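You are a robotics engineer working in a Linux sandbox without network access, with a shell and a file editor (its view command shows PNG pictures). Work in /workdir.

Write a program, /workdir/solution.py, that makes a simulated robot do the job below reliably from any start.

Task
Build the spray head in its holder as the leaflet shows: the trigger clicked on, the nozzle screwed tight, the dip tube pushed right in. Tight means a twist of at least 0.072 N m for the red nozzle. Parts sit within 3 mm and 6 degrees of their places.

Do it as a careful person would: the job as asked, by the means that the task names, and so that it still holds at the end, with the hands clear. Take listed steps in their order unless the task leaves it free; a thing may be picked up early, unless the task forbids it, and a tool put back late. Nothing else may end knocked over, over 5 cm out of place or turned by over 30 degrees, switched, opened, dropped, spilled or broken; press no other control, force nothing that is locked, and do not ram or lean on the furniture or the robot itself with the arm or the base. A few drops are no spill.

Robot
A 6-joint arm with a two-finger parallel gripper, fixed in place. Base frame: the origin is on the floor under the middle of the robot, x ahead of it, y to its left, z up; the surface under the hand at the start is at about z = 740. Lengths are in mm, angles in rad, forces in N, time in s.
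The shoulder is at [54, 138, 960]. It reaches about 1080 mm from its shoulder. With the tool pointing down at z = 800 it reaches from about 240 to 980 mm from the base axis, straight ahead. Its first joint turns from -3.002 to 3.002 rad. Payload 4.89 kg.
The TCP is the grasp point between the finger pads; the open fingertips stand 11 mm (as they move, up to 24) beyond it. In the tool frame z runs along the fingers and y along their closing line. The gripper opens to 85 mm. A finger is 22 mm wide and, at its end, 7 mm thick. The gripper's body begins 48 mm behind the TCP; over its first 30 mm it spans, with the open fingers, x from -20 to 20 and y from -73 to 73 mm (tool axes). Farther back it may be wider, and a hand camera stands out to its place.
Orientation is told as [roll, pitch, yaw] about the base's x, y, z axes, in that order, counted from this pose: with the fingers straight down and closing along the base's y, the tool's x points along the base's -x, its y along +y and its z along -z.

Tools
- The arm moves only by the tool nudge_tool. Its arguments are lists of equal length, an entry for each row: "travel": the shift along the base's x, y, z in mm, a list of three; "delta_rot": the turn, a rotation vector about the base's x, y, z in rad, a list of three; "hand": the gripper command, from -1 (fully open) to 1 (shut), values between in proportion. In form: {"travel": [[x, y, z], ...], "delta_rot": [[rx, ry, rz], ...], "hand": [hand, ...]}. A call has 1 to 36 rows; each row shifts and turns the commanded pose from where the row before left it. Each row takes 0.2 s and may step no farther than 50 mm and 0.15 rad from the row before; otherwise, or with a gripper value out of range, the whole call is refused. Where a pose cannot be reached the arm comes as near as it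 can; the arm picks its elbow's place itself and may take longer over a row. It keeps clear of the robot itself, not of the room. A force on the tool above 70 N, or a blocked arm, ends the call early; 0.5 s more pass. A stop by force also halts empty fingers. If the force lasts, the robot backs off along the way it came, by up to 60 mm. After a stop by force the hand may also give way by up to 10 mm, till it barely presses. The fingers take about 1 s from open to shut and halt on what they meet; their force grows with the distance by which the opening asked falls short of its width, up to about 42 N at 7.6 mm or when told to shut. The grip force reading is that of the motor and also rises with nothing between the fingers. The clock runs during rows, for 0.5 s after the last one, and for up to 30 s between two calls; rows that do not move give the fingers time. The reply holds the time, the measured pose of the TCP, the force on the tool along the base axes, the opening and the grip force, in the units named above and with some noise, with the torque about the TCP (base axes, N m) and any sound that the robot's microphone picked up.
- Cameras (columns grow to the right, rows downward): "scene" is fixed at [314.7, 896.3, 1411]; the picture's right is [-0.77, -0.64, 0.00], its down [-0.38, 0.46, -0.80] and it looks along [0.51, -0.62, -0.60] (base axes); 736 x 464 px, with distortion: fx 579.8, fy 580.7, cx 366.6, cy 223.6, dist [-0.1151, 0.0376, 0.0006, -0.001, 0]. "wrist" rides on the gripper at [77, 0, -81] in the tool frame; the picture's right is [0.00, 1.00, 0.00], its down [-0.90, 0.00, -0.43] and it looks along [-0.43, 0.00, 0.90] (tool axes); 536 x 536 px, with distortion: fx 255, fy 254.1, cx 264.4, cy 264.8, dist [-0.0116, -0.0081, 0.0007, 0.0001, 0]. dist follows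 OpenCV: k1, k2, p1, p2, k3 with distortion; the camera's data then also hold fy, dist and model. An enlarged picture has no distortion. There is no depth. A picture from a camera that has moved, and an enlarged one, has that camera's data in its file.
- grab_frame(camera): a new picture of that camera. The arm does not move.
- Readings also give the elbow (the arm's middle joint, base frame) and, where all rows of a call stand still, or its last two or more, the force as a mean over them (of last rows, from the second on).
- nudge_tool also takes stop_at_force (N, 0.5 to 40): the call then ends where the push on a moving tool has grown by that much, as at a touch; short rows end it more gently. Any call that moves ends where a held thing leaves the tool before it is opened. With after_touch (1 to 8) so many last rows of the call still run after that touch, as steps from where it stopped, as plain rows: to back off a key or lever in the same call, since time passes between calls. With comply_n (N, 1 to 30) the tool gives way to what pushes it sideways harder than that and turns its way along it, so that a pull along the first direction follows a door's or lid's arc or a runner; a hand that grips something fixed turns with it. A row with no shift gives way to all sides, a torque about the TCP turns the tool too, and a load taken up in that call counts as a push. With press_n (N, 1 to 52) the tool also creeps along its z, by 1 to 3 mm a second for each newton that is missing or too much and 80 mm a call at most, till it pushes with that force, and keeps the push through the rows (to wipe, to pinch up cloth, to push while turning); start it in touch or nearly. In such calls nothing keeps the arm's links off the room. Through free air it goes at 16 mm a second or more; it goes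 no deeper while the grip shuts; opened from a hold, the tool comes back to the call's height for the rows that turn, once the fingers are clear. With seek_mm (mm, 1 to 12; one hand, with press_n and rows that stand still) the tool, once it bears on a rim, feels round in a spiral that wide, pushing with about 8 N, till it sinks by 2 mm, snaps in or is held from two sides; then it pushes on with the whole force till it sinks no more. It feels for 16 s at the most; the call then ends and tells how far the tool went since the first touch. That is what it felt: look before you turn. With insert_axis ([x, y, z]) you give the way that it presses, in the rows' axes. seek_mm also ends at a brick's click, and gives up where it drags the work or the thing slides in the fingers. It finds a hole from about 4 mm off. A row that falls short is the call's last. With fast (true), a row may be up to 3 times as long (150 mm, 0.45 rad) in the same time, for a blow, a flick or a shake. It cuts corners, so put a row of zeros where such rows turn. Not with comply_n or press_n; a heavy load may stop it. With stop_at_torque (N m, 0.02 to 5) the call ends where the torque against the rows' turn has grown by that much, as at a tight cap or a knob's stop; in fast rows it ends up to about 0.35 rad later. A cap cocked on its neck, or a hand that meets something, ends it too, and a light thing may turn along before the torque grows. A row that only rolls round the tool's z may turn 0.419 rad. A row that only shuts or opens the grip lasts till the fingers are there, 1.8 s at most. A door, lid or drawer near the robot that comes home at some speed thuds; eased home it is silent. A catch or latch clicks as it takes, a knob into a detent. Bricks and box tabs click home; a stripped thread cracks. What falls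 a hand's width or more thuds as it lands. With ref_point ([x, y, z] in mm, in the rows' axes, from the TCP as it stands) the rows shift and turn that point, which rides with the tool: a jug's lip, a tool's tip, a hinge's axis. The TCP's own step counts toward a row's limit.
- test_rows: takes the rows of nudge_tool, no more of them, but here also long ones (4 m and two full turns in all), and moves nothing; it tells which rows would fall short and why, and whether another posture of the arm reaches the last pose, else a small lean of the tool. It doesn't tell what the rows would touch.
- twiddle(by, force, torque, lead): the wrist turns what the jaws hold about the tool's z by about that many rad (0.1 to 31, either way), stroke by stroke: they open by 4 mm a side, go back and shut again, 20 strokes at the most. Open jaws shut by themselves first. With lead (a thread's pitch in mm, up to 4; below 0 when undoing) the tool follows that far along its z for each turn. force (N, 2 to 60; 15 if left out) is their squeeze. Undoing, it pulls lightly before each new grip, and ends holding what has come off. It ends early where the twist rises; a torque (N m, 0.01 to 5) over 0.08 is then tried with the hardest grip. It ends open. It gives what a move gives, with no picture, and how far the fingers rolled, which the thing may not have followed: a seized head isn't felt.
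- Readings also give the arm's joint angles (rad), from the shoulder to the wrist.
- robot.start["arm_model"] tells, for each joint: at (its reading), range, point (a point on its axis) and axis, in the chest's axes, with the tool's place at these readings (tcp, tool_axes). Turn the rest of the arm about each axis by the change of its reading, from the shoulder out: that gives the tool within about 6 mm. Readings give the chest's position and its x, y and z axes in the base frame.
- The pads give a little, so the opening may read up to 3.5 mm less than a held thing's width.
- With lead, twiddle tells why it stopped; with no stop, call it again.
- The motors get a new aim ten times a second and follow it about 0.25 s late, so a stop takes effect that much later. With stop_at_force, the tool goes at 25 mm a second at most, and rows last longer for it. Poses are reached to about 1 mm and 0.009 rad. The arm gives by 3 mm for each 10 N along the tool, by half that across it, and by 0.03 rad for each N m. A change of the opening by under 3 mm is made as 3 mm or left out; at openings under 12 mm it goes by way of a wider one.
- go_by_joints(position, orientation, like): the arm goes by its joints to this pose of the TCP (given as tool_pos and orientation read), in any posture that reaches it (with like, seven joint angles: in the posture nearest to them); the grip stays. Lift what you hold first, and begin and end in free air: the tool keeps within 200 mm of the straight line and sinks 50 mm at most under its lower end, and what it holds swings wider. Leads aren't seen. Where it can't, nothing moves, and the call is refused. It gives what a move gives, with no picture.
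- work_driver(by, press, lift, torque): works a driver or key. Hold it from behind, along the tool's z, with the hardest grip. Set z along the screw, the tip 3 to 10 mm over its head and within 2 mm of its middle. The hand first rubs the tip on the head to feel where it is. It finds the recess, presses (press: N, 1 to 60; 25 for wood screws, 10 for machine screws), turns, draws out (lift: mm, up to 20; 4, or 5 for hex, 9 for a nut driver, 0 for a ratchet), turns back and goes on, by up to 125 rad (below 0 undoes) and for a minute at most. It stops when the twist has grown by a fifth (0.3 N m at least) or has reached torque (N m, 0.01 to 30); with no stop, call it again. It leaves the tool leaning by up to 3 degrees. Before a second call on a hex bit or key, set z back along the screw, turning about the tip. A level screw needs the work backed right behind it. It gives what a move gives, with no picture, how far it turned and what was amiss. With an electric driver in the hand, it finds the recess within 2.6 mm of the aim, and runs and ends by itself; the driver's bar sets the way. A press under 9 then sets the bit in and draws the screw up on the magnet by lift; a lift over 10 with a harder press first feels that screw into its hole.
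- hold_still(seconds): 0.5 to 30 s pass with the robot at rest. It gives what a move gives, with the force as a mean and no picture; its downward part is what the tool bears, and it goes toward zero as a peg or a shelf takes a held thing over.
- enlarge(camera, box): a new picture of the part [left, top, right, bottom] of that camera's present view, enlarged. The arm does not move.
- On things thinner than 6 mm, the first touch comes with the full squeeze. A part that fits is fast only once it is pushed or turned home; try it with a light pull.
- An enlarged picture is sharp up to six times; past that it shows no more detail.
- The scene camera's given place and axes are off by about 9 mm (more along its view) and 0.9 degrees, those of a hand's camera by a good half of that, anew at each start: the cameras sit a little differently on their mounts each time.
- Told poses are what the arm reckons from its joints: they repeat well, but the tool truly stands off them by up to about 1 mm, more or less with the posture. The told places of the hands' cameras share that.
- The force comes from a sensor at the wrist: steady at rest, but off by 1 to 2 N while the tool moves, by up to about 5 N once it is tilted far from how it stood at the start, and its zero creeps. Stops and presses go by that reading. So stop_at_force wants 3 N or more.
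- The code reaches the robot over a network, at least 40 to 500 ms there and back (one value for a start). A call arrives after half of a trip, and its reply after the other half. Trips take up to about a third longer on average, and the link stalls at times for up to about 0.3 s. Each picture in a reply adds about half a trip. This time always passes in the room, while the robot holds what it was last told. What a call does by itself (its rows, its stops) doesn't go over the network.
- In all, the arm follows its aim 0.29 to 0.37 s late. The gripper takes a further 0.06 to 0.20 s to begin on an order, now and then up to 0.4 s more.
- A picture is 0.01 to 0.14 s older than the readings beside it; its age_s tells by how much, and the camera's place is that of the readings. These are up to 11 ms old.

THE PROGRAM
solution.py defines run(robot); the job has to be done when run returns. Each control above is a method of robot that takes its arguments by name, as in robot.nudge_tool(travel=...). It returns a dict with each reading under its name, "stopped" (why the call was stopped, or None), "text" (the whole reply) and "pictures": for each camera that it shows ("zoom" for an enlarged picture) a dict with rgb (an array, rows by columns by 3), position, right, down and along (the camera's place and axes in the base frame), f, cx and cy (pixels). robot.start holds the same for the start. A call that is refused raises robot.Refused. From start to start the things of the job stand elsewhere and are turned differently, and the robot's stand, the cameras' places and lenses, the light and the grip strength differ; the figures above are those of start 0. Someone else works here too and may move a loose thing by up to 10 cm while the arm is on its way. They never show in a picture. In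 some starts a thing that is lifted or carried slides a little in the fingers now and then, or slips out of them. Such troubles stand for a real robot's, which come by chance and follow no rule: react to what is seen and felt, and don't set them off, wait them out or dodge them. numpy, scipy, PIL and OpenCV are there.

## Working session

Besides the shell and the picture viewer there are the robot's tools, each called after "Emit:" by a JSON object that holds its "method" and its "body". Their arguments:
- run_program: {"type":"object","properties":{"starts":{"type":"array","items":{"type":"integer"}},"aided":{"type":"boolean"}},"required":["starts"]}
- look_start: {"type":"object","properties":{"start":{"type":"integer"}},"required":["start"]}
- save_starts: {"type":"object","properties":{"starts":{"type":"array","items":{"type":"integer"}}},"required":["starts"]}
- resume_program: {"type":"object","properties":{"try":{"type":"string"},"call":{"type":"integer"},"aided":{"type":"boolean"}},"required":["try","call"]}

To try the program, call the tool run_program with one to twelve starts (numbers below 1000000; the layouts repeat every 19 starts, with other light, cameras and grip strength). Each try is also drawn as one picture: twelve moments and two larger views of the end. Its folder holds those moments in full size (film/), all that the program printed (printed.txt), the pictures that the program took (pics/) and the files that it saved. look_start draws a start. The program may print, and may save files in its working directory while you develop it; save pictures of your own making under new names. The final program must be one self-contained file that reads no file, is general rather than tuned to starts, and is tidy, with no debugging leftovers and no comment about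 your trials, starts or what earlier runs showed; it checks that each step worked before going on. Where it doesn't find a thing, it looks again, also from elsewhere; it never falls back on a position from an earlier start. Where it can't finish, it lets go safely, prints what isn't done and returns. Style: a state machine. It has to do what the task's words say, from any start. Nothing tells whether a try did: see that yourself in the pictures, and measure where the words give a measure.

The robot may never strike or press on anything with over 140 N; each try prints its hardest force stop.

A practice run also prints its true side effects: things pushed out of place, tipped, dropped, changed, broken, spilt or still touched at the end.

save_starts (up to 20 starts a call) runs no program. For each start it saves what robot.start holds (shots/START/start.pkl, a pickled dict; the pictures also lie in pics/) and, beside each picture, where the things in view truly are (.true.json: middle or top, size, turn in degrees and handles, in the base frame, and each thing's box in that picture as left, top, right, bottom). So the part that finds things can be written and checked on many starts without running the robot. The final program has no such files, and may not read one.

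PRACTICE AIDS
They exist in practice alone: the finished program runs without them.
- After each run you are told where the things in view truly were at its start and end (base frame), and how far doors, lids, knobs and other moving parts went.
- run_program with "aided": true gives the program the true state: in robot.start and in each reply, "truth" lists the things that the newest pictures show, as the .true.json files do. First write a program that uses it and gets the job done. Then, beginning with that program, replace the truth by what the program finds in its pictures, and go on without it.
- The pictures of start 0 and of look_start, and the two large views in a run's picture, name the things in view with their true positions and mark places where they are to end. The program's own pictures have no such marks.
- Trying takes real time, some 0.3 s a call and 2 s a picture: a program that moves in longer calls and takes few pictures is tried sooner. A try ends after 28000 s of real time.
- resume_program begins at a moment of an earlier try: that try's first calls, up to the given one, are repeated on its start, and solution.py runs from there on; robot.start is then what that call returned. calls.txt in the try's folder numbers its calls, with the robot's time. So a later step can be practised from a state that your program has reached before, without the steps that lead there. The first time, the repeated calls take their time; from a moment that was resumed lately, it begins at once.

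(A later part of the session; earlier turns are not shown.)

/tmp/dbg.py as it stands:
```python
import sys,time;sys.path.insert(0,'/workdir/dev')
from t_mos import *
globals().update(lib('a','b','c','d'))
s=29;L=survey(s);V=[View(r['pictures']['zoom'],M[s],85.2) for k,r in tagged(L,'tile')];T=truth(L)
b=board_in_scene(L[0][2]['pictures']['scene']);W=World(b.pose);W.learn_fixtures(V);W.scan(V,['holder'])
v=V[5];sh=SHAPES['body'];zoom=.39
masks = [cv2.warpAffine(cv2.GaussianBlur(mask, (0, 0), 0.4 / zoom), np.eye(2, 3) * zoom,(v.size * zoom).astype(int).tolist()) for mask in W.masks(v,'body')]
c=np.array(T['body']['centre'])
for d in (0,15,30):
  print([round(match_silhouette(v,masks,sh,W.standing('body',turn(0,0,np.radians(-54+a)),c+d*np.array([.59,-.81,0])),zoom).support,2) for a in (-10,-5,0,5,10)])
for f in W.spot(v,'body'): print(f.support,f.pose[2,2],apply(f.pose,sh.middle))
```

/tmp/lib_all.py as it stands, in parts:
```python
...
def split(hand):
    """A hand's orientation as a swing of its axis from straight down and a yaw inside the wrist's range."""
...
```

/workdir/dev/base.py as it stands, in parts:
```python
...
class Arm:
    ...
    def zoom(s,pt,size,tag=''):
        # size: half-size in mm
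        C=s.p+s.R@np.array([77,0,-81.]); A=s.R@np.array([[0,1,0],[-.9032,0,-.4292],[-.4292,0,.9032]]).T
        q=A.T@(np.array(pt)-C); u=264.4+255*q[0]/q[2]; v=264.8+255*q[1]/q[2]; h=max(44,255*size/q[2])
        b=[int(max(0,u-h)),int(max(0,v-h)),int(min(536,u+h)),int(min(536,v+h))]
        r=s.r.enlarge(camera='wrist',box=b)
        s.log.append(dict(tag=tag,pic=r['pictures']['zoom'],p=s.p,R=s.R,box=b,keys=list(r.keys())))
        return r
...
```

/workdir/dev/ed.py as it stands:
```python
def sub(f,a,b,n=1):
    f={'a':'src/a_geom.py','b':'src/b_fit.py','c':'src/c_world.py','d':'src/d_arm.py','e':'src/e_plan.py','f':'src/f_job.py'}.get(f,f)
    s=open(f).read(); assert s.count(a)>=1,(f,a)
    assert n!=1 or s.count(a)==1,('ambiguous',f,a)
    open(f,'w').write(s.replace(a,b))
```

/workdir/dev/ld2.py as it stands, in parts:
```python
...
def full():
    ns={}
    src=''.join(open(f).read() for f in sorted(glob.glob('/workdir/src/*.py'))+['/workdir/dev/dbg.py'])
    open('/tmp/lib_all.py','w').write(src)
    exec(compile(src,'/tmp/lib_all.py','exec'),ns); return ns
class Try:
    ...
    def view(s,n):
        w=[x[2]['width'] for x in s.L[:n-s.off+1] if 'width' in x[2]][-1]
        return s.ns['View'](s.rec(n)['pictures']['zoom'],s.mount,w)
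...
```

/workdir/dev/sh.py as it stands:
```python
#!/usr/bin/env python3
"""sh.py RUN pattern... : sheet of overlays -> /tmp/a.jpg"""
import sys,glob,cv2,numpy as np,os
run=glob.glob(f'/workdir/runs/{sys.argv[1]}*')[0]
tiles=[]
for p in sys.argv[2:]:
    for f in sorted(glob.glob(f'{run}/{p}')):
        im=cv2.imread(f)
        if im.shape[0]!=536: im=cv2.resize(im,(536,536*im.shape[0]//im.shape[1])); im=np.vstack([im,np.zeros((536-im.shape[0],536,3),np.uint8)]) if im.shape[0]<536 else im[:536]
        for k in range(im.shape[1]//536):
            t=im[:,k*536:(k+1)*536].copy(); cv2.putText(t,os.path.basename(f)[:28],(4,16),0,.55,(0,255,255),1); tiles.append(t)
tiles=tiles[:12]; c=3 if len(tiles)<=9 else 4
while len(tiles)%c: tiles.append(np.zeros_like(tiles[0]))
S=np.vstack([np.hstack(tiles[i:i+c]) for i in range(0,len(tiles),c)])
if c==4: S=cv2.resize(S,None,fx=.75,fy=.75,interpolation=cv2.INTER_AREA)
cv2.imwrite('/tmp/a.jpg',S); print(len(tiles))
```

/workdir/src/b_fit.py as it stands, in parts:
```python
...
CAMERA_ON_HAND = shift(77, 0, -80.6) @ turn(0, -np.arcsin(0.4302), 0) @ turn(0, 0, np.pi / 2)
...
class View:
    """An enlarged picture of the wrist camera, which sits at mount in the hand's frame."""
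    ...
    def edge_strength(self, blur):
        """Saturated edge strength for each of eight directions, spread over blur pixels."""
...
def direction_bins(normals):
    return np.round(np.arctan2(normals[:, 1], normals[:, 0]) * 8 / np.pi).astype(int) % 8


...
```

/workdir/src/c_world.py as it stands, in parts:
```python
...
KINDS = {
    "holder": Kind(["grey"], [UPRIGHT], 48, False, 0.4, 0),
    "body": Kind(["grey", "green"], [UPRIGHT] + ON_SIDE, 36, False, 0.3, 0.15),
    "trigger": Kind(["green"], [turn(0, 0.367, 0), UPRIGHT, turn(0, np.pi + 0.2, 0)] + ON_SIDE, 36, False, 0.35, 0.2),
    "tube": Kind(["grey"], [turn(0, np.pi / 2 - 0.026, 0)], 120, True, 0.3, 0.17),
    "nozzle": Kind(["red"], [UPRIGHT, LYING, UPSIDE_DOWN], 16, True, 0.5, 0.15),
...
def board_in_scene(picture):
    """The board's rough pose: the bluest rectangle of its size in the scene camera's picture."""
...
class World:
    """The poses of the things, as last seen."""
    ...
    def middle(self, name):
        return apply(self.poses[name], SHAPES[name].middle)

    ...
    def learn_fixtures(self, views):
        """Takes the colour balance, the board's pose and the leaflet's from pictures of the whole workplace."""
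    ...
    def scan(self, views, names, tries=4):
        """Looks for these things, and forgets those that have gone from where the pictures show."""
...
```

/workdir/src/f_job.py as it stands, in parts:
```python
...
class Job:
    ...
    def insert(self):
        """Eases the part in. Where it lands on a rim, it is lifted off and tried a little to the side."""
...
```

```bash
cd /workdir; cat > dev/t_mem.py <<'E'
import sys,json,glob,resource,time,numpy as np,cv2,tracemalloc
sys.path.insert(0,'dev')
from ld2 import *
def rss(): return resource.getrusage(resource.RUSAGE_SELF).ru_maxrss//1024
print('start',rss())
t=time.process_time(); ns=full(); globals().update(ns); print('loaded',rss(),time.process_time()-t)
d='runs/022_start38/pics/'
def pic(f):
    p=json.load(open(f[:-4]+'.json')); p['rgb']=cv2.imread(f)[...,::-1].copy(); return p
print(pic(d+'008_zoom.png').keys())
s=pic(d+'000_scene.png'); print(s.keys())
t=time.process_time(); w=World(board_in_scene(s).pose); print('board',rss(),time.process_time()-t)
views=[View(pic(f),CAMERA_ON_HAND,85) for f in sorted(glob.glob(d+'*zoom.png'))[2:]]
print('views',rss())
t=time.process_time(); w.learn_fixtures(views); print('fixtures',rss(),time.process_time()-t)
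for n in KINDS:
    t=time.process_time(); w.scan(views,[n]); print(n,rss(),time.process_time()-t, n in w.poses and w.middle(n))
E
python3 dev/t_mem.py
```

```text
start 43
loaded 100 1.306308583
dict_keys(['position', 'right', 'down', 'along', 'f', 'cx', 'cy', 'age_s', 'rgb'])
dict_keys(['position', 'right', 'down', 'along', 'f', 'cx', 'cy', 'fy', 'dist', 'model', 'age_s', 'rgb'])
board 152 0.511693664
views 152
fixtures 400 2.713786394
holder 402 2.3903281439999997 [768.35 335.4  771.6 ]
body 409 2.5553864379999993 [832.33 519.45 784.7 ]
trigger 409 1.2060042620000004 [710.03 525.19 743.78]
tube 422 3.7006008150000014 [678.71 190.03 753.72]
nozzle 432 0.9070527199999994 [809.97 107.51 759.7 ]
piston 432 0.8353886070000023 [606.89 270.8  760.5 ]
pin 432 0.5516622709999979 [779.36 196.53 758.7 ]
spring 432 1.1425480830000012 [848.88  78.05 755.5 ]
```

```bash
cd /workdir; python3 - <<'E'
import sys; sys.path.insert(0,'dev')
from ed import sub
sub('b',"""            maps.append(cv2.GaussianBlur(g / (g + 0.35), (0, 0), max(0.5, blur / 3)))
        self.strengths[blur] = np.array(maps)
""","""            maps.append(np.uint8(cv2.GaussianBlur(255 * g / (g + 0.35), (0, 0), max(0.5, blur / 3))))
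        self.strengths[blur] = np.array(maps)
""")
sub('b','"""Saturated edge strength for each of eight directions, spread over blur pixels."""','"""Edge strength (0 to 255) for each of eight directions, spread over blur pixels."""')
sub('c',"edges += list(view.edge_strength(2)[direction_bins(normals), v, u])","edges += list(view.edge_strength(2)[direction_bins(normals), v, u] / 255)")
E
python3 dev/t_mem.py; sed -n 1,200p runs/022_start41/printed.txt | cut -c1-220 | sed -n 28,75p; ls runs/022_start41/*.jpg | head -30
```

```text
start 43
loaded 101 1.175413126
dict_keys(['position', 'right', 'down', 'along', 'f', 'cx', 'cy', 'age_s', 'rgb'])
dict_keys(['position', 'right', 'down', 'along', 'f', 'cx', 'cy', 'fy', 'dist', 'model', 'age_s', 'rgb'])
board 153 0.502705162
views 153
fixtures 213 2.5300907880000003
holder 235 2.2298542280000007 [768.35 335.4  771.6 ]
body 237 2.4281292810000004 [832.33 519.45 784.7 ]
trigger 239 1.208936477 [710.03 525.19 743.78]
tube 239 3.990907635000001 [678.71 190.03 753.72]
nozzle 239 0.9436686600000002 [809.97 107.51 759.7 ]
piston 239 0.9076472780000024 [606.89 270.8  760.5 ]
pin 239 0.6114825290000034 [779.36 196.53 758.7 ]
spring 240 1.153361242999999 [848.88  78.05 755.5 ]
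[60] confirm body False 0.76 [-0.1 -0.2 -0. ] 0.0
[60] line up [-0.1 -0.2 -0. ] [ 0. -0.  0.]
[64] gripped 23.9 35.6 [-0.2  0.1  0.7] [0.02, -0.05, 0.02]
[65] STATE carry body t=142
[68] in hand body 0.64 [-0.04  0.27  0.  ] [-0.01  0.   -0.01]
[68] in hand body 0.79 [ 0.05 -0.03  0.02] [ 0.01 -0.01  0.  ]
[68] confirm holder False 0.84 [-0.38 -0.42  0.  ] 0.0
[68] line up [-0.49 -0.52  0.21] [ 0.01 -0.01  0.  ]
[70] STATE insert body t=154
[72]   stopped: stopped in row 17: the force on the tool changed by as much as was asked; the commanded pose now lies on the row's line, as far along as the tool got
[74] insert 0 0 True out 1.087 [-0.1  0.   1.4]
[74] STATE release body t=161
[77] STATE inspect body t=169
[83] base 0.821 [ 0.47  0.41 -0.  ] -0.001
[83] AFTER body 0.847 0.736 [ 0.25 -0.01] [0.82] 0.004 True TRUE [590.0, 372.0, 809.0] yaw -89.0 tilt 0 TRUE [590.0, 372.0, 809.0] yaw -89.0 tilt 0
[83] STATE find spring t=178
[90] study spring [] ['0.62/-0.06/-5.8', '0.62/0.17/-6.9', '0.51/0.14/-7.5', '0.53/-0.15/-7.6', '0.55/0.98/-7.1', '0.60/-0.09/-5.9']
[90]   levelled [717.55 297.53 740.27] x->130.9 z[ 0.756  0.654 -0.   ] middle [722.69 301.98 740.27] TRUE [718.0, 302.0, 746.0] yaw 132.0 tilt 90
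[90] STATE plan spring t=188
setback: there is no room to grip the spring
[90] STATE recover spring t=188
[92] STATE find spring t=195
[99] study spring [] ['0.59/-0.15/-5.4', '0.59/0.13/-6.7', '0.50/0.07/-6.8', '0.51/-0.05/-6.7', '0.52/0.99/-9.9', '0.57/-0.04/-5.8']
[99]   levelled [717.41 296.79 742.14] x->-102.7 z[ 0.701  0.698 -0.147] middle [722.18 301.54 741.14] TRUE [718.0, 302.0, 746.0] yaw 132.0 tilt 90
[99] STATE plan spring t=202
setback: there is no room to grip the spring
[99] STATE recover spring t=202
[101] STATE find spring t=208
[108] study spring [] ['0.57/-0.10/-5.9', '0.60/0.11/-5.8', '0.58/0.99/-8.9', '0.61/-0.17/-6.5']
[108]   levelled [727.28 306.31 739.76] x->-121.5 z[-0.728 -0.678  0.106] middle [722.34 301.7  740.48] TRUE [718.0, 302.0, 746.0] yaw 132.0 tilt 90
[108] STATE plan spring t=215
setback: there is no room to grip the spring
[108] STATE recover spring t=215
[110] STATE find spring t=220
[117] study spring [] ['0.53/-0.14/-6.7', '0.59/0.15/-6.1', '0.51/0.04/-6.9', '0.45/-0.12/-4.5', '0.50/0.97/-12.3', '0.61/0.12/-7.0']
setback: what looked like the spring is something else
[117] STATE recover spring t=228
[119] STATE find spring t=233
[119] STATE survey spring t=233
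[131] survey {'board': array([571., 320., 759.]), 'leaflet': array([855., 343., 873.]), 'holder': array([591., 320., 772.]), 'trigger': array([496., 513., 765.]), 'tube': array([489., 180., 763.]), 'nozzle': array([725.,
[131] STATE find spring t=250
setback: the spring is not where it was
[133] STATE recover spring t=255
[135] STATE find spring t=259
[135] STATE survey spring t=259
[147] survey {'board': array([570., 320., 759.]), 'leaflet': array([852., 343., 873.]), 'holder': array([591., 320., 772.]), 'trigger': array([496., 513., 765.]), 'tube': array([489., 180., 763.]), 'nozzle': array([725.,
[147] STATE find spring t=276
setback: the spring is not where it was
runs/022_start41/ov001_24_holder.jpg
runs/022_start41/ov002_31_body.jpg
runs/022_start41/ov003_34_confirmbody.jpg
runs/022_start41/ov004_50_holder.jpg
runs/022_start41/ov005_57_body.jpg
runs/022_start41/ov006_60_confirmbody.jpg
runs/022_start41/ov007_68_handbody.jpg
runs/022_start41/ov008_68_confirmholder.jpg
runs/022_start41/ov009_83_afterbody.jpg
runs/022_start41/ov010_90_spring.jpg
runs/022_start41/ov011_99_spring.jpg
runs/022_start41/ov012_108_spring.jpg
runs/022_start41/ov013_117_spring.jpg
runs/022_start41/ov014_266_spring.jpg
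```

```bash
cd /workdir; python3 dev/sh.py 022_start41 'ov010*' 'ov013*' 'ov014*'
```

```text
9
```

View /tmp/a.jpg

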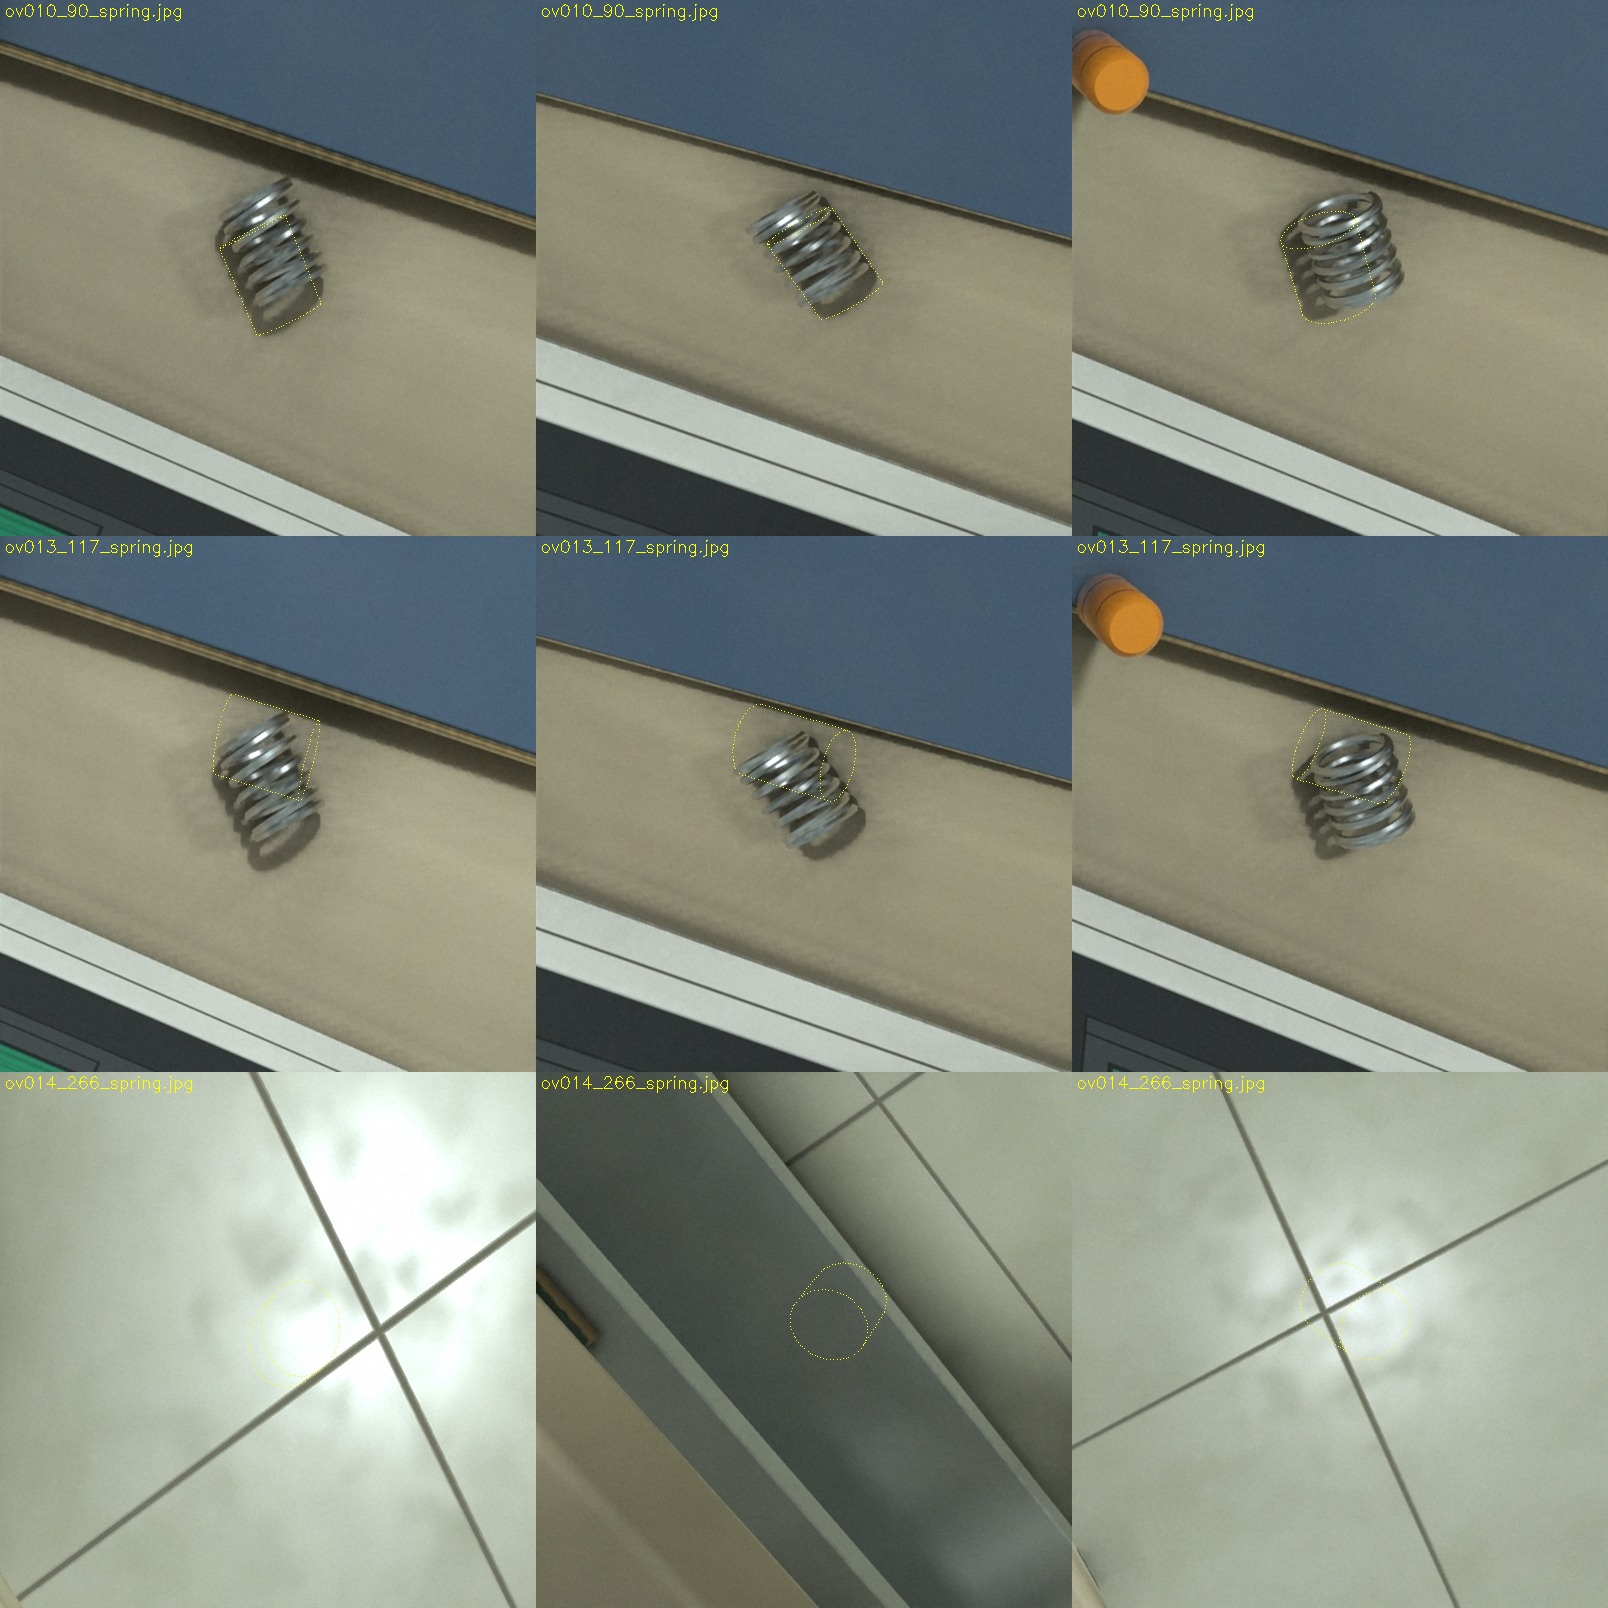

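```bash
cd /workdir; grep -n -A3 -E "study (spring|trigger)" runs/022_start47/printed.txt | cut -c1-230 | grep -v -E "STATE|^--" | head -60; ls runs/022_start47/*.jpg | sed 's/.*\///' | tr '\n' ' '
```

```text
29:[66] study spring ['tube'] ['0.54/-0.04/-12.3', '0.52/-0.12/-12.5', '0.84/1.00/0.1', '0.73/1.00/0.2']
30-[66]   levelled [526.    57.35 740.16] x->-7.1 z[-0. -0.  1.] middle [526.    57.35 746.96] TRUE [526.0, 58.0, 747.0] yaw 177.0 tilt 0
32-setback: there is no room to grip the spring
35:[77] study spring ['tube'] ['0.54/0.08/-12.6', '0.55/-0.09/-12.6', '0.76/1.00/0.4', '0.80/1.00/-0.0']
36-[77]   levelled [525.9   57.39 740.11] x->-3.5 z[-0. -0.  1.] middle [525.9   57.39 746.91] TRUE [526.0, 58.0, 747.0] yaw 177.0 tilt 0
38-[77] plan True 0 6.91 20.2 [525.9   57.39 771.56] x->-179.2 z[ 0.  0. -1.] 2.352 [-0.    0.   31.45] x->-15.3 z[ 0. -0. -1.]
46:[96] study spring ['tube'] ['0.52/0.08/-13.2', '0.52/-0.08/-12.7', '0.78/1.00/0.2', '0.80/1.00/-0.2']
47-[96]   levelled [525.96  57.54 739.89] x->-9.1 z[-0. -0.  1.] middle [525.96  57.54 746.69] TRUE [526.0, 58.0, 747.0] yaw 177.0 tilt 0
49-setback: there is no room to grip the spring
52:[107] study spring ['tube'] ['0.55/0.08/-13.3', '0.52/-0.07/-13.0', '0.78/1.00/-0.2', '0.76/1.00/-0.3']
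53-[107]   levelled [526.09  57.46 739.95] x->-5.4 z[-0.  0.  1.] middle [526.09  57.46 746.75] TRUE [526.0, 58.0, 747.0] yaw 177.0 tilt 0
55-setback: there is no room to grip the spring
58:[118] study spring ['tube'] ['0.55/0.05/-13.6', '0.53/-0.05/-13.3', '0.73/1.00/0.3', '0.75/1.00/-0.9']
59-[118]   levelled [526.05  57.72 739.71] x->-16.0 z[ 0. -0.  1.] middle [526.05  57.72 746.51] TRUE [526.0, 58.0, 747.0] yaw 177.0 tilt 0
61-setback: there is no room to grip the spring
64:[129] study spring ['tube'] ['0.52/0.07/-13.0', '0.51/-0.06/-12.5', '0.78/1.00/0.0', '0.82/1.00/-0.2']
65-[129]   levelled [526.02  57.44 739.95] x->-18.0 z[ 0. -0.  1.] middle [526.02  57.44 746.75] TRUE [526.0, 58.0, 747.0] yaw 177.0 tilt 0
67-setback: there is no room to grip the spring
70:[140] study spring ['tube'] ['0.54/0.08/-12.4', '0.53/-0.08/-12.5', '0.83/1.00/0.3', '0.81/1.00/0.3']
71-[140]   levelled [525.91  57.48 740.3 ] x->-5.6 z[-0. -0.  1.] middle [525.91  57.48 747.1 ] TRUE [526.0, 58.0, 747.0] yaw 177.0 tilt 0
73-setback: there is no room to grip the spring
76:[151] study spring ['tube'] ['0.53/0.08/-13.5', '0.54/-0.06/-13.0', '0.79/1.00/-0.1', '0.78/1.00/-0.0']
77-[151]   levelled [526.2   57.51 739.93] x->4.1 z[0. 0. 1.] middle [526.2   57.51 746.73] TRUE [526.0, 58.0, 747.0] yaw 177.0 tilt 0
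79-setback: there is no room to grip the spring
82:[162] study spring ['tube'] ['0.52/-0.02/-11.5', '0.54/-0.06/-13.4', '0.79/1.00/0.1', '0.80/1.00/-0.1']
83-[162]   levelled [526.07  57.32 740.19] x->2.9 z[-0. -0.  1.] middle [526.07  57.32 746.99] TRUE [526.0, 58.0, 747.0] yaw 177.0 tilt 0
85-setback: there is no room to grip the spring
88:[173] study spring ['tube'] ['0.55/-0.01/-11.7', '0.54/-0.05/-11.7', '0.76/1.00/0.0', '0.82/1.00/-0.2']
89-[173]   levelled [526.12  57.66 739.91] x->-7.1 z[-0. -0.  1.] middle [526.12  57.66 746.71] TRUE [526.0, 58.0, 747.0] yaw 177.0 tilt 0
91-setback: there is no room to grip the spring
94:[184] study spring ['tube'] ['0.53/-0.01/-11.3', '0.53/-0.06/-11.6', '0.78/1.00/0.6', '0.77/1.00/0.9']
95-[184]   levelled [525.86  57.38 740.61] x->-10.2 z[-0.  0.  1.] middle [525.86  57.38 747.41] TRUE [526.0, 58.0, 747.0] yaw 177.0 tilt 0
97-[184] plan True 0 6.978 20.2 [525.86  57.38 772.05] x->173.0 z[ 0. -0. -1.] 2.352 [-0.    0.   31.45] x->-15.3 z[ 0. -0. -1.]
135:[248] study trigger [] ['0.52/-0.90/0.4', '0.83/1.00/1.9', '0.83/1.00/1.9', '0.35/0.94/13.5', '0.24/-0.05/-2.9', '0.23/-0.16/-10.4', '0.83/1.00/1.9']
136-[248]   levelled [594.1  533.4  750.78] x->-90.1 z[0.01  0.002 1.   ] middle [594.22 512.42 765.82] TRUE [595.0, 513.0, 765.0] yaw -90.0 tilt 1
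138-[248] plan True 1 6.492 32.2 [594.38 541.44 778.35] x->-90.1 z[-0.01  -0.002 -1.   ] 3.434 [-8.   -0.   27.58] x->0.0 z[ 0. -0. -1.]
148:[272] study trigger [] ['0.69/0.03/0.1', '0.28/0.01/-5.8', '0.27/0.08/-11.9', '0.24/0.94/-19.7', '0.23/0.91/-9.4', '0.20/-0.90/-17.5', '0.70/0.04/0.7']
149-[272]   levelled [665.06 554.19 760.93] x->-49.3 z[-0.756 -0.654  0.038] middle [667.37 528.51 759.92] TRUE [668.0, 529.0, 759.0] yaw -50.0 tilt 90
151-setback: there is no room to grip the trigger
154:[281] study trigger [] ['0.67/0.03/0.6', '0.23/0.01/-17.2', '0.29/0.03/-9.1', '0.20/0.97/-10.0', '0.21/0.97/-11.9', '0.21/0.99/-17.5', '0.63/0.02/0.9']
155-[281]   levelled [664.99 554.34 760.88] x->-49.4 z[-0.758 -0.652  0.031] middle [667.24 528.65 759.89] TRUE [668.0, 529.0, 759.0] yaw -50.0 tilt 90
157-setback: there is no room to grip the trigger
160:[290] study trigger [] ['0.68/0.04/0.4', '0.24/-0.00/-18.0', '0.32/-0.02/-1.6', '0.20/0.96/-17.0', '0.21/0.96/-18.6', '0.22/0.98/-19.5', '0.68/0.04/0.4']
161-[290]   levelled [665.02 554.28 760.71] x->-49.4 z[-0.757 -0.652  0.037] middle [667.29 528.59 759.87] TRUE [668.0, 529.0, 759.0] yaw -50.0 tilt 90
163-setback: there is no room to grip the trigger
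166:[299] study trigger [] ['0.65/0.03/-0.1', '0.24/0.01/-18.6', '0.33/0.02/-6.7', '0.22/0.98/-12.1', '0.20/0.93/-8.8', '0.21/-0.93/-16.8', '0.66/0.03/-0.0']
167-[299]   levelled [664.98 554.49 760.43] x->-49.2 z[-0.754 -0.656  0.031] middle [667.35 528.82 759.12] TRUE [668.0, 529.0, 759.0] yaw -50.0 tilt 90
169-setback: there is no room to grip the trigger
ov001_24_holder.jpg ov002_31_body.jpg ov003_34_confirmbody.jpg ov004_42_handbody.jpg ov005_42_confirmholder.jpg ov006_57_afterbody.jpg ov007_66_spring.jpg ov008_77_spring.jpg ov009_80_confirmspring.jpg ov010_96_spring.jpg ov011_107_spring.jpg ov012_118_spring.jpg ov013_129_spring.jpg ov014_140_spring.jpg ov015_151_spring.jpg ov016_162_spring.jpg ov017_173_spring.jpg ov018_184_spring.jpg ov019_187_confirmspring.jpg ov020_195_handspring.jpg ov021_195_confirmbody.jpg ov022_208_afterspring.jpg ov023_215_piston.jpg ov024_218_confirmpiston.jpg ov025_226_handpiston.jpg ov026_226_confirmbody.jpg ov027_241_afterpiston.jpg ov028_248_trigger.jpg ov029_251_confirmtrigger.jpg ov030_265_holder.jpg ov031_272_trigger.jpg ov032_281_trigger.jpg ov033_290_trigger.jpg ov034_299_trigger.jpg 
```

```bash
cd /workdir; sed -n 36,44p runs/022_start47/printed.txt | cut -c1-200; sed -n 96,102p runs/022_start47/printed.txt | cut -c1-200;  sed -n 137,147p runs/022_start47/printed.txt | cut -c1-200; python3 dev/sh.py 022_start47 'ov008*' 'ov009*' 'ov028*' 'ov029*' 'ov031*'
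```

```text
[77]   levelled [525.9   57.39 740.11] x->-3.5 z[-0. -0.  1.] middle [525.9   57.39 746.91] TRUE [526.0, 58.0, 747.0] yaw 177.0 tilt 0
[77] STATE plan spring t=134
[77] plan True 0 6.91 20.2 [525.9   57.39 771.56] x->-179.2 z[ 0.  0. -1.] 2.352 [-0.    0.   31.45] x->-15.3 z[ 0. -0. -1.]
[77] STATE pick spring t=134
[80] confirm spring False 0.72 [ 0.24 -0.18  0.  ] -0.0
[80] line up [ 0.24 -0.18  0.  ] [-0. -0. -0.]
[83]   stopped: stopped in row 7: the force on the tool changed by as much as was asked; the commanded pose now lies on the row's line, as far along as the tool got
setback: the fingers met something on the way down to the spring
[85] STATE recover spring t=149
[184] STATE plan spring t=272
[184] plan True 0 6.978 20.2 [525.86  57.38 772.05] x->173.0 z[ 0. -0. -1.] 2.352 [-0.    0.   31.45] x->-15.3 z[ 0. -0. -1.]
[184] STATE pick spring t=272
[187] confirm spring False 0.64 [ 0.03 -0.63  0.  ] -0.0
[187] line up [ 0.03 -0.63  0.  ] [-0. -0. -0.]
[191] gripped 12.0 36.0 [-0.4  0.1  0.6] [-0.01, -0.05, 0.02]
[192] STATE carry spring t=288
[248] STATE plan trigger t=376
[248] plan True 1 6.492 32.2 [594.38 541.44 778.35] x->-90.1 z[-0.01  -0.002 -1.   ] 3.434 [-8.   -0.   27.58] x->0.0 z[ 0. -0. -1.]
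[248] STATE pick trigger t=376
[251] confirm trigger False 0.84 [0.18 0.05 0.  ] -0.0
[251] line up [0.18 0.05 0.  ] [ 0. -0. -0.]
[255] gripped 0.0 28.7 [0.  0.3 0.6] [-0.03, 0.02, 0.03]
setback: the trigger is not between the fingers
[255] STATE recover trigger t=391
[258] STATE find trigger t=399
[265] study holder [] ['0.45/1.00/-0.0', '0.87/1.00/-0.0', '0.87/1.00/-0.0', '0.45/1.00/-0.0', '0.20/1.00/-0.0', '0.36/1.00/-0.0', '0.87/1.00/-0.3']
[265]   levelled [693.5  381.2  748.14] x->-78.5 z[-0. -0.  1.] middle [693.5  381.2  771.04] TRUE [694.0, 381.0, 772.0] yaw -79.0 tilt 0
12
```

View /tmp/a.jpg

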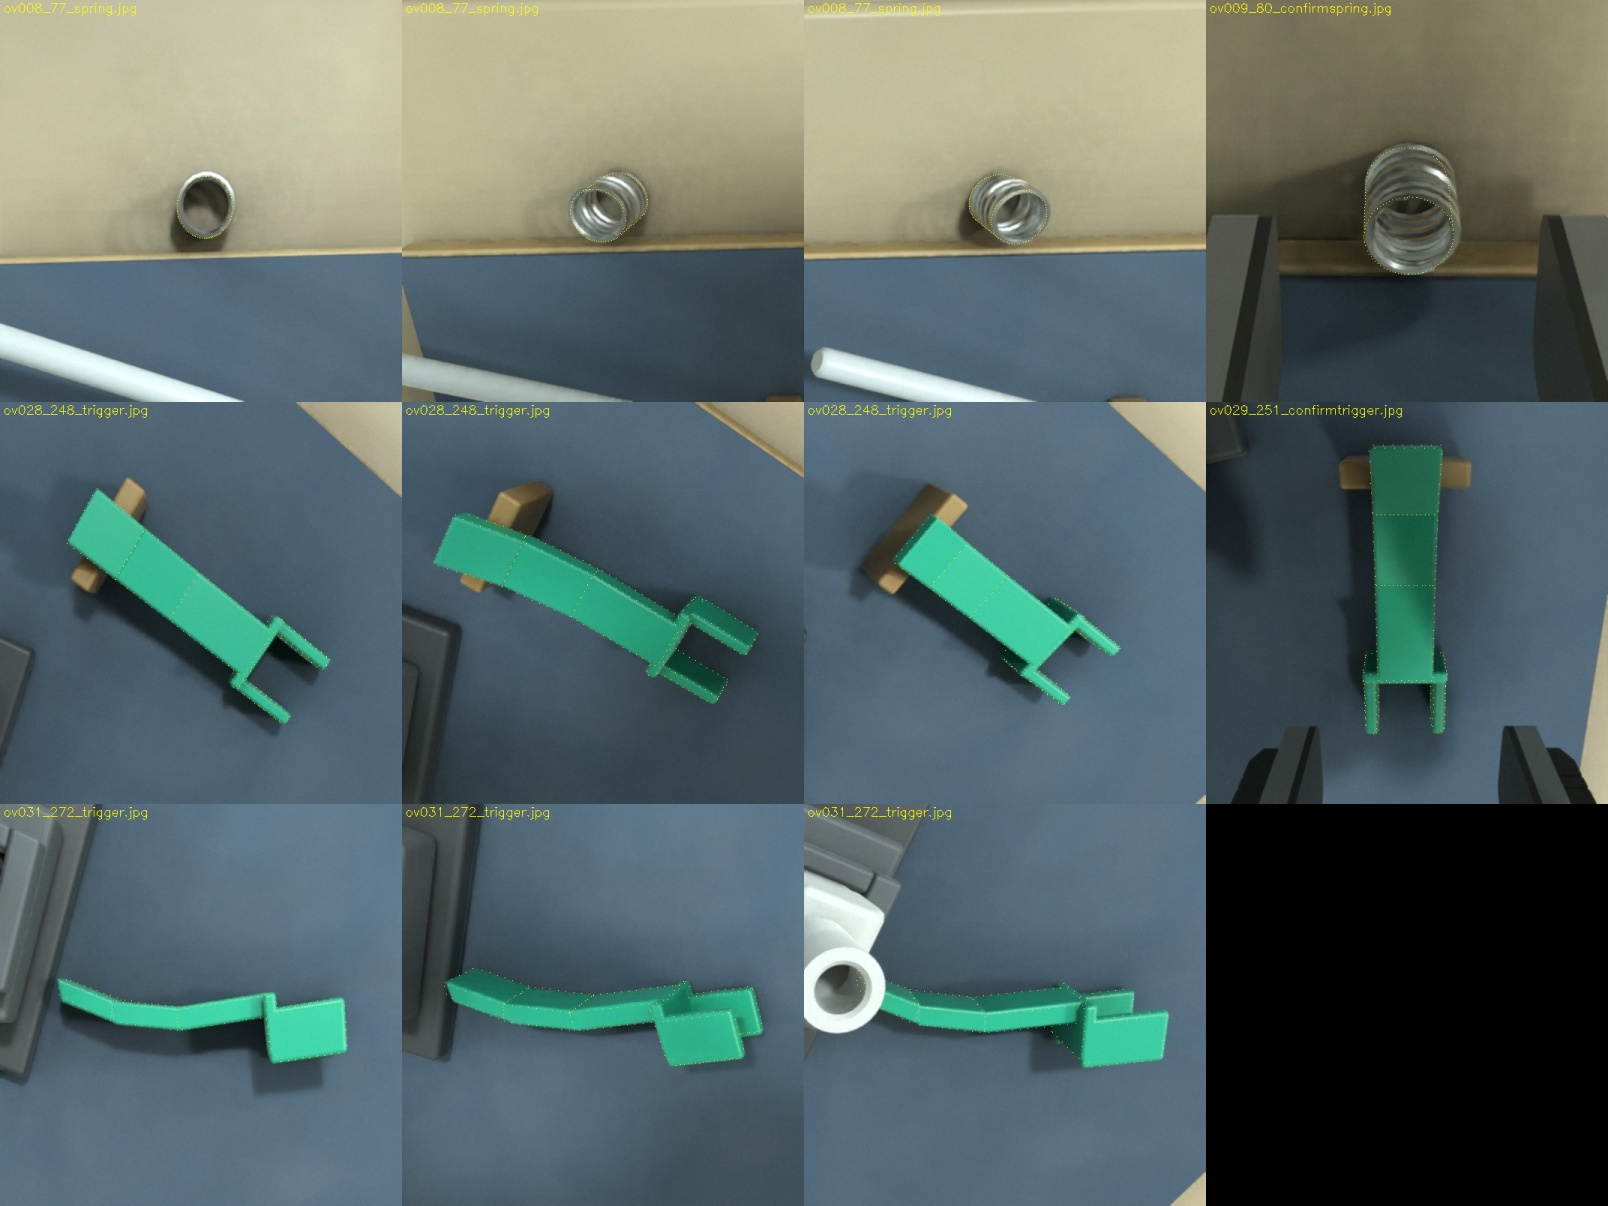

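```bash
cd /workdir; cat > dev/lg.py <<'E'
#!/usr/bin/env python3
"""lg.py RUN a b [name...]: the calls a..b"""
import sys,pickle,glob,numpy as np
np.set_printoptions(precision=1,suppress=True,linewidth=200)
d=glob.glob(f'/workdir/runs/{sys.argv[1]}')[0]
L=pickle.load(open(d+'/log.pkl','rb')); off=min(pickle.load(open(d+'/states.pkl','rb')))
for n in range(int(sys.argv[2]),int(sys.argv[3])+1):
    if n-off>=len(L): break
    name,k,r=L[n-off]
    tr=[f"{t['name'].split()[-1]}{t['centre']} y{t['yaw']} t{t['tilt']}" for t in r.get('truth') or [] if t['name'].split()[-1] in sys.argv[4:]]
    if name=='nudge_tool': print(n,'rows',len(k['travel']),np.sum(k['travel'],0),'h%.2f'%k['hand'][0],'F' if 'stop_at_force' in k else '','->',r['tool_pos'],r['wrist_force'],'w',r['width'],r.get('heard') or '',(r['stopped'] or '')[:45],*tr)
    else: print(n,name,r.get('width',''),*tr)
E
python3 dev/lg.py 022_start47 249 259 trigger;  python3 dev/lg.py 022_start47 79 85 spring; python3 dev/lg.py 022_start47 186 192 spring
```

```text
249 rows 1 [0. 0. 0.] h0.01  -> [654.9, 438.8, 888.5] [-0.1, 0.5, 0.2] w 42.4   trigger[595.0, 513.0, 765.0] y-90.0 t1
250 rows 10 [-60.5 102.6 -73.2] h0.01  -> [594.1, 542.0, 814.4] [0.1, -0.5, 0.2] w 42.4   trigger[595.0, 513.0, 765.0] y-90.0 t1
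251 enlarge  trigger[595.0, 513.0, 765.0] y-90.0 t1
252 rows 2 [ 0.3 -0.1  0.2] h0.01  -> [594.2, 541.8, 814.6] [-0.1, -0.5, 0.1] w 42.4   trigger[595.0, 513.0, 765.0] y-90.0 t1
253 rows 1 [0. 0. 0.] h0.24  -> [594.6, 541.3, 814.6] [0.4, -0.2, 0.1] w 32.5   trigger[595.0, 513.0, 765.0] y-90.0 t1
254 rows 14 [  0.    0.  -36.6] h0.24 F -> [594.6, 541.3, 778.7] [-0.1, 0.2, 0.8] w 32.5   trigger[668.0, 529.0, 759.0] y-50.0 t90
255 rows 1 [0. 0. 0.] h1.00  -> [594.6, 541.3, 778.7] [0.0, 0.3, 0.6] w 0.0   trigger[668.0, 529.0, 759.0] y-50.0 t90
256 rows 1 [0. 0. 0.] h0.24  -> [594.6, 541.3, 778.7] [-0.1, 0.1, 0.6] w 32.0   trigger[668.0, 529.0, 759.0] y-50.0 t90
257 rows 21 [ 0.  0. 80.] h0.24 F -> [595.1, 542.0, 858.8] [-0.6, -0.1, 0.2] w 32.0   trigger[668.0, 529.0, 759.0] y-50.0 t90
258 rows 1 [0. 0. 0.] h-1.00  -> [594.9, 541.5, 858.7] [-0.7, 0.3, 0.3] w 85.3   trigger[668.0, 529.0, 759.0] y-50.0 t90
259 rows 11 [ 170.1 -131.3   59.8] h-1.00  -> [764.7, 409.6, 918.1] [-0.1, 0.9, 0.3] w 85.3   trigger[668.0, 529.0, 759.0] y-50.0 t90
79 rows 8 [  -4.5   95.2 -100.4] h0.29  -> [526.4, 57.3, 788.0] [-0.2, 0.0, 0.1] w 29.6   spring[526.0, 58.0, 747.0] y177.0 t0
80 enlarge  spring[526.0, 58.0, 747.0] y177.0 t0
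81 rows 2 [ 0.1 -0.2 -0.1] h0.29  -> [526.4, 57.3, 788.1] [-0.2, -0.1, 0.2] w 29.6   spring[526.0, 58.0, 747.0] y177.0 t0
82 rows 1 [ 0.  0. -0.] h0.53  -> [526.3, 57.3, 787.5] [-0.5, 0.0, 0.0] w 19.5   spring[526.0, 58.0, 747.0] y177.0 t0
83 rows 7 [  0.    0.  -15.2] h0.53 F -> [526.2, 57.2, 773.2] [-0.6, 0.2, 0.7] w 19.5  stopped in row 7: the force on the tool chang spring[526.0, 58.0, 747.0] y177.0 t0
84 rows 1 [ 0.   0.  -1.3] h0.53  -> [526.2, 57.2, 773.2] [-1.1, 0.1, 3.0] w 19.5   spring[526.0, 58.0, 747.0] y177.0 t0
85 rows 1 [0.  0.  1.3] h0.53  -> [526.2, 57.3, 773.2] [-0.3, 0.3, 0.7] w 19.5   spring[526.0, 58.0, 747.0] y177.0 t0
186 rows 8 [ -4.7  95.  -99.8] h0.29  -> [525.9, 57.7, 788.3] [-0.3, -0.1, 1.2] w 30.4   spring[526.0, 58.0, 747.0] y177.0 t0
187 enlarge  spring[526.0, 58.0, 747.0] y177.0 t0
188 rows 2 [ 0.  -0.7  0. ] h0.29  -> [525.5, 56.8, 788.4] [-0.2, -0.1, 1.1] w 30.4   spring[526.0, 58.0, 747.0] y177.0 t0
189 rows 1 [0. 0. 0.] h0.53  -> [525.5, 56.8, 788.5] [-0.2, -0.1, 1.1] w 20.3   spring[526.0, 58.0, 747.0] y177.0 t0
190 rows 6 [  0.    0.  -14.3] h0.53 F -> [525.4, 57.1, 774.0] [-0.4, 0.0, 0.7] w 20.3   spring[526.0, 58.0, 747.0] y177.0 t0
191 rows 1 [0. 0. 0.] h1.00  -> [526.3, 56.2, 774.1] [-0.4, 0.1, 0.6] w 12.0   spring[526.0, 56.0, 747.0] y177.0 t1
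192 rows 3 [ 0.  0. 25.] h1.00  -> [525.3, 56.8, 799.0] [-0.2, 0.8, 0.1] w 12.0   spring[525.0, 57.0, 772.0] y177.0 t1
```

```bash
cd /workdir; python3 dev/lg.py 022_start43 255 262 nozzle; grep -E "^\[(25[0-9]|26[0-9]|27[0-9]|28[0-9]|29[0-9])\]" runs/022_start43/printed.txt | grep -E "plan|level|gripped"| cut -c1-220; echo; python3 dev/lg.py 022_start48 82 89 spring;  grep -E "^\[(7[0-9]|8[0-9]|9[0-9]|10[0-9])\]" runs/022_start48/printed.txt | grep -E "plan|level|gripped|study"| cut -c1-220; echo; python3 dev/lg.py 022_start44 122 131 piston; echo;  python3 dev/lg.py 022_start46 357 366 tube
```

```text
255 enlarge  nozzle[728.0, 58.0, 750.0] y89.0 t90
256 rows 5 [-63.5  99.5 -30. ] h-1.00  -> [739.8, 151.2, 888.2] [-0.1, 0.0, -0.4] w 85.2   nozzle[728.0, 58.0, 750.0] y89.0 t90
257 enlarge  nozzle[728.0, 58.0, 750.0] y89.0 t90
258 rows 6 [ -12.4 -189.6    0. ] h-1.00  -> [727.7, -38.3, 888.1] [0.2, -0.1, -0.1] w 85.2   nozzle[728.0, 58.0, 750.0] y89.0 t90
259 enlarge  nozzle[728.0, 58.0, 750.0] y89.0 t90
260 rows 1 [0. 0. 0.] h0.06  -> [727.7, -38.3, 888.2] [0.5, 0.1, -0.1] w 40.0   nozzle[728.0, 58.0, 750.0] y89.0 t90
261 rows 10 [ 12.7  95.1 -92.2] h0.06  -> [740.4, 57.0, 796.1] [1.6, 0.0, 0.9] w 40.0   nozzle[728.0, 58.0, 750.0] y89.0 t90
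262 enlarge  nozzle[728.0, 58.0, 750.0] y89.0 t90
[259]   levelled [716.1   57.05 750.66] x->89.1 z[ 1.    -0.016  0.   ] middle [727.1   56.88 750.66] TRUE [728.0, 58.0, 750.0] yaw 89.0 tilt 90
[259] STATE plan nozzle t=461
[259] plan False 1 4.616 30.0 [740.34  56.67 764.11] x->179.1 z[-0.707  0.011 -0.707] 4.617 [482.11 556.39 772.94] x->-135.0 z[ 0.5    0.5   -0.707]
[276]   levelled [716.18  57.   750.59] x->89.1 z[ 1.    -0.016  0.   ] middle [727.18  56.82 750.59] TRUE [728.0, 58.0, 750.0] yaw 89.0 tilt 90
[276] STATE plan nozzle t=491
[276] plan False 1 4.616 30.0 [740.42  56.61 764.03] x->179.1 z[-0.707  0.011 -0.707] 4.617 [482.11 556.39 772.94] x->-135.0 z[ 0.5    0.5   -0.707]
[293]   levelled [716.11  56.82 750.6 ] x->-90.7 z[ 1.    -0.013  0.   ] middle [727.11  56.68 750.6 ] TRUE [728.0, 58.0, 750.0] yaw 89.0 tilt 90
[293] STATE plan nozzle t=522
[293] plan False 1 4.615 30.0 [740.35  56.51 764.04] x->179.3 z[-0.707  0.009 -0.707] 4.617 [482.11 556.39 772.94] x->-135.0 z[ 0.5    0.5   -0.707]

82 enlarge  spring[438.0, 71.0, 756.0] y-47.0 t0
83 rows 5 [-72.9  93.  -30. ] h-1.00  -> [443.3, 164.0, 887.6] [-0.1, -0.7, -0.3] w 85.0   spring[438.0, 71.0, 756.0] y-47.0 t0
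84 enlarge  spring[438.0, 71.0, 756.0] y-47.0 t0
85 rows 6 [   5.7 -189.9    0.1] h-1.00  -> [449.2, -25.8, 888.0] [-0.5, 0.0, -0.2] w 85.0   spring[438.0, 71.0, 756.0] y-47.0 t0
86 enlarge  spring[438.0, 71.0, 756.0] y-47.0 t0
87 rows 1 [0. 0. 0.] h0.29  -> [449.2, -25.8, 888.0] [-0.3, -0.2, 0.0] w 29.7   spring[438.0, 71.0, 756.0] y-47.0 t0
88 rows 10 [  8.8  98.2 -91.2] h0.29  -> [457.7, 72.5, 796.7] [-1.8, -1.1, -1.0] w 29.7   spring[438.0, 71.0, 756.0] y-47.0 t0
89 enlarge  spring[438.0, 71.0, 756.0] y-47.0 t0
[86] study spring [] ['0.48/-0.03/-4.2', '0.51/0.04/-1.3', '0.72/1.00/0.2', '0.70/1.00/0.9']
[86]   levelled [439.55  69.77 748.59] x->1.0 z[ 0. -0.  1.] middle [439.55  69.77 755.39] TRUE [438.0, 71.0, 756.0] yaw -47.0 tilt 0
[86] STATE plan spring t=145
[86] plan False 3 4.568 20.2 [457.82  72.47 772.96] x->-171.6 z[-0.699 -0.104 -0.707] 4.589 [619.46 423.72 773.06] x->-165.0 z[-0.683 -0.183 -0.707]
[102] study spring [] ['0.47/-0.12/-6.1', '0.48/0.12/-5.5', '0.73/1.00/1.1', '0.74/-1.00/0.9']
[102]   levelled [439.2   69.64 763.58] x->-170.2 z[ 0.048  0.063 -0.997] middle [439.52  70.07 756.8 ] TRUE [438.0, 71.0, 756.0] yaw -47.0 tilt 0
[102] STATE plan spring t=176
[102] plan False 2 4.71 20.2 [457.    66.69 775.04] x->176.7 z[-0.668  0.131 -0.733] 4.589 [619.46 423.72 773.06] x->-165.0 z[-0.683 -0.183 -0.707]
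[109] gripped 11.5 44.5 [-1.6 -0.4 -1.3] [0.06, -0.06, -0.07]

122 rows 6 [  14.6 -189.5    0.1] h-1.00  -> [755.7, 62.6, 888.1] [-0.3, 0.3, -0.2] w 85.1   piston[741.0, 159.0, 761.0] y-18.0 t0
123 enlarge  piston[741.0, 159.0, 761.0] y-18.0 t0
124 rows 1 [0. 0. 0.] h0.20  -> [755.7, 63.0, 888.1] [-0.2, 0.1, -0.6] w 34.4   piston[741.0, 159.0, 761.0] y-18.0 t0
125 rows 5 [-13.8  95.7 -80.4] h0.20  -> [741.9, 159.2, 808.0] [0.1, -0.9, -1.5] w 34.4   piston[741.0, 159.0, 761.0] y-18.0 t0
126 enlarge  piston[741.0, 159.0, 761.0] y-18.0 t0
127 rows 2 [-0.4 -0.2 -0.1] h0.20  -> [741.9, 158.9, 808.1] [0.3, -0.9, -1.6] w 34.4   piston[741.0, 159.0, 761.0] y-18.0 t0
128 rows 1 [ 0.  0. -0.] h0.43  -> [741.9, 158.9, 808.1] [-0.2, -0.7, -1.4] w 24.3   piston[741.0, 159.0, 761.0] y-18.0 t0
129 rows 8 [  0.    0.  -20.3] h0.43 F -> [742.1, 158.7, 787.6] [0.2, 0.4, -0.7] w 24.3   piston[741.0, 159.0, 761.0] y-18.0 t0
130 rows 1 [0. 0. 0.] h1.00  -> [742.1, 158.8, 787.6] [0.6, 0.0, -0.4] w 15.2   piston[741.0, 159.0, 761.0] y-19.0 t2
131 rows 3 [ 0.  0. 25.] h1.00  -> [741.8, 158.9, 812.8] [0.0, -0.5, -1.3] w 15.2   piston[741.0, 159.0, 786.0] y-19.0 t2

357 rows 8 [  0.    0.  -19.8] h0.65 F -> [590.6, 164.0, 785.7] [0.5, -0.7, 0.2] w 14.5   tube[590.0, 138.0, 764.0] y-90.0 t0
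358 rows 1 [0. 0. 0.] h1.00  -> [590.5, 164.0, 785.8] [0.3, -0.8, 0.7] w 6.0   tube[591.0, 138.0, 764.0] y-90.0 t1
359 rows 3 [ 0.  0. 25.] h1.00  -> [590.7, 164.2, 810.3] [1.0, -0.9, -0.7] w 6.0   tube[591.0, 138.0, 789.0] y-90.0 t1
360 rows 14 [120.2 136.   64.9] h1.00  -> [711.0, 300.3, 875.8] [0.6, -0.6, 0.1] w 6.0   tube[716.0, 275.0, 854.0] y-78.0 t0
361 rows 10 [  0.   0. -25.] h1.00 F -> [711.4, 300.5, 850.3] [-0.2, -0.2, 0.4] w 6.0   tube[717.0, 275.0, 829.0] y-78.0 t0
362 enlarge  tube[717.0, 275.0, 829.0] y-78.0 t0
363 enlarge  tube[717.0, 275.0, 829.0] y-78.0 t0
364 enlarge  tube[717.0, 275.0, 829.0] y-78.0 t0
365 rows 2 [ 0.5 -1.1  0. ] h1.00  -> [712.2, 299.1, 850.4] [0.4, -0.4, 0.1] w 6.0   tube[717.0, 273.0, 829.0] y-78.0 t0
366 rows 28 [ -0.   0. -40.] h1.00 F -> [711.8, 299.0, 813.2] [0.1, -0.7, 0.4] w 6.0  stopped in row 28: the force on the tool chan tube[717.0, 273.0, 792.0] y-79.0 t0
```

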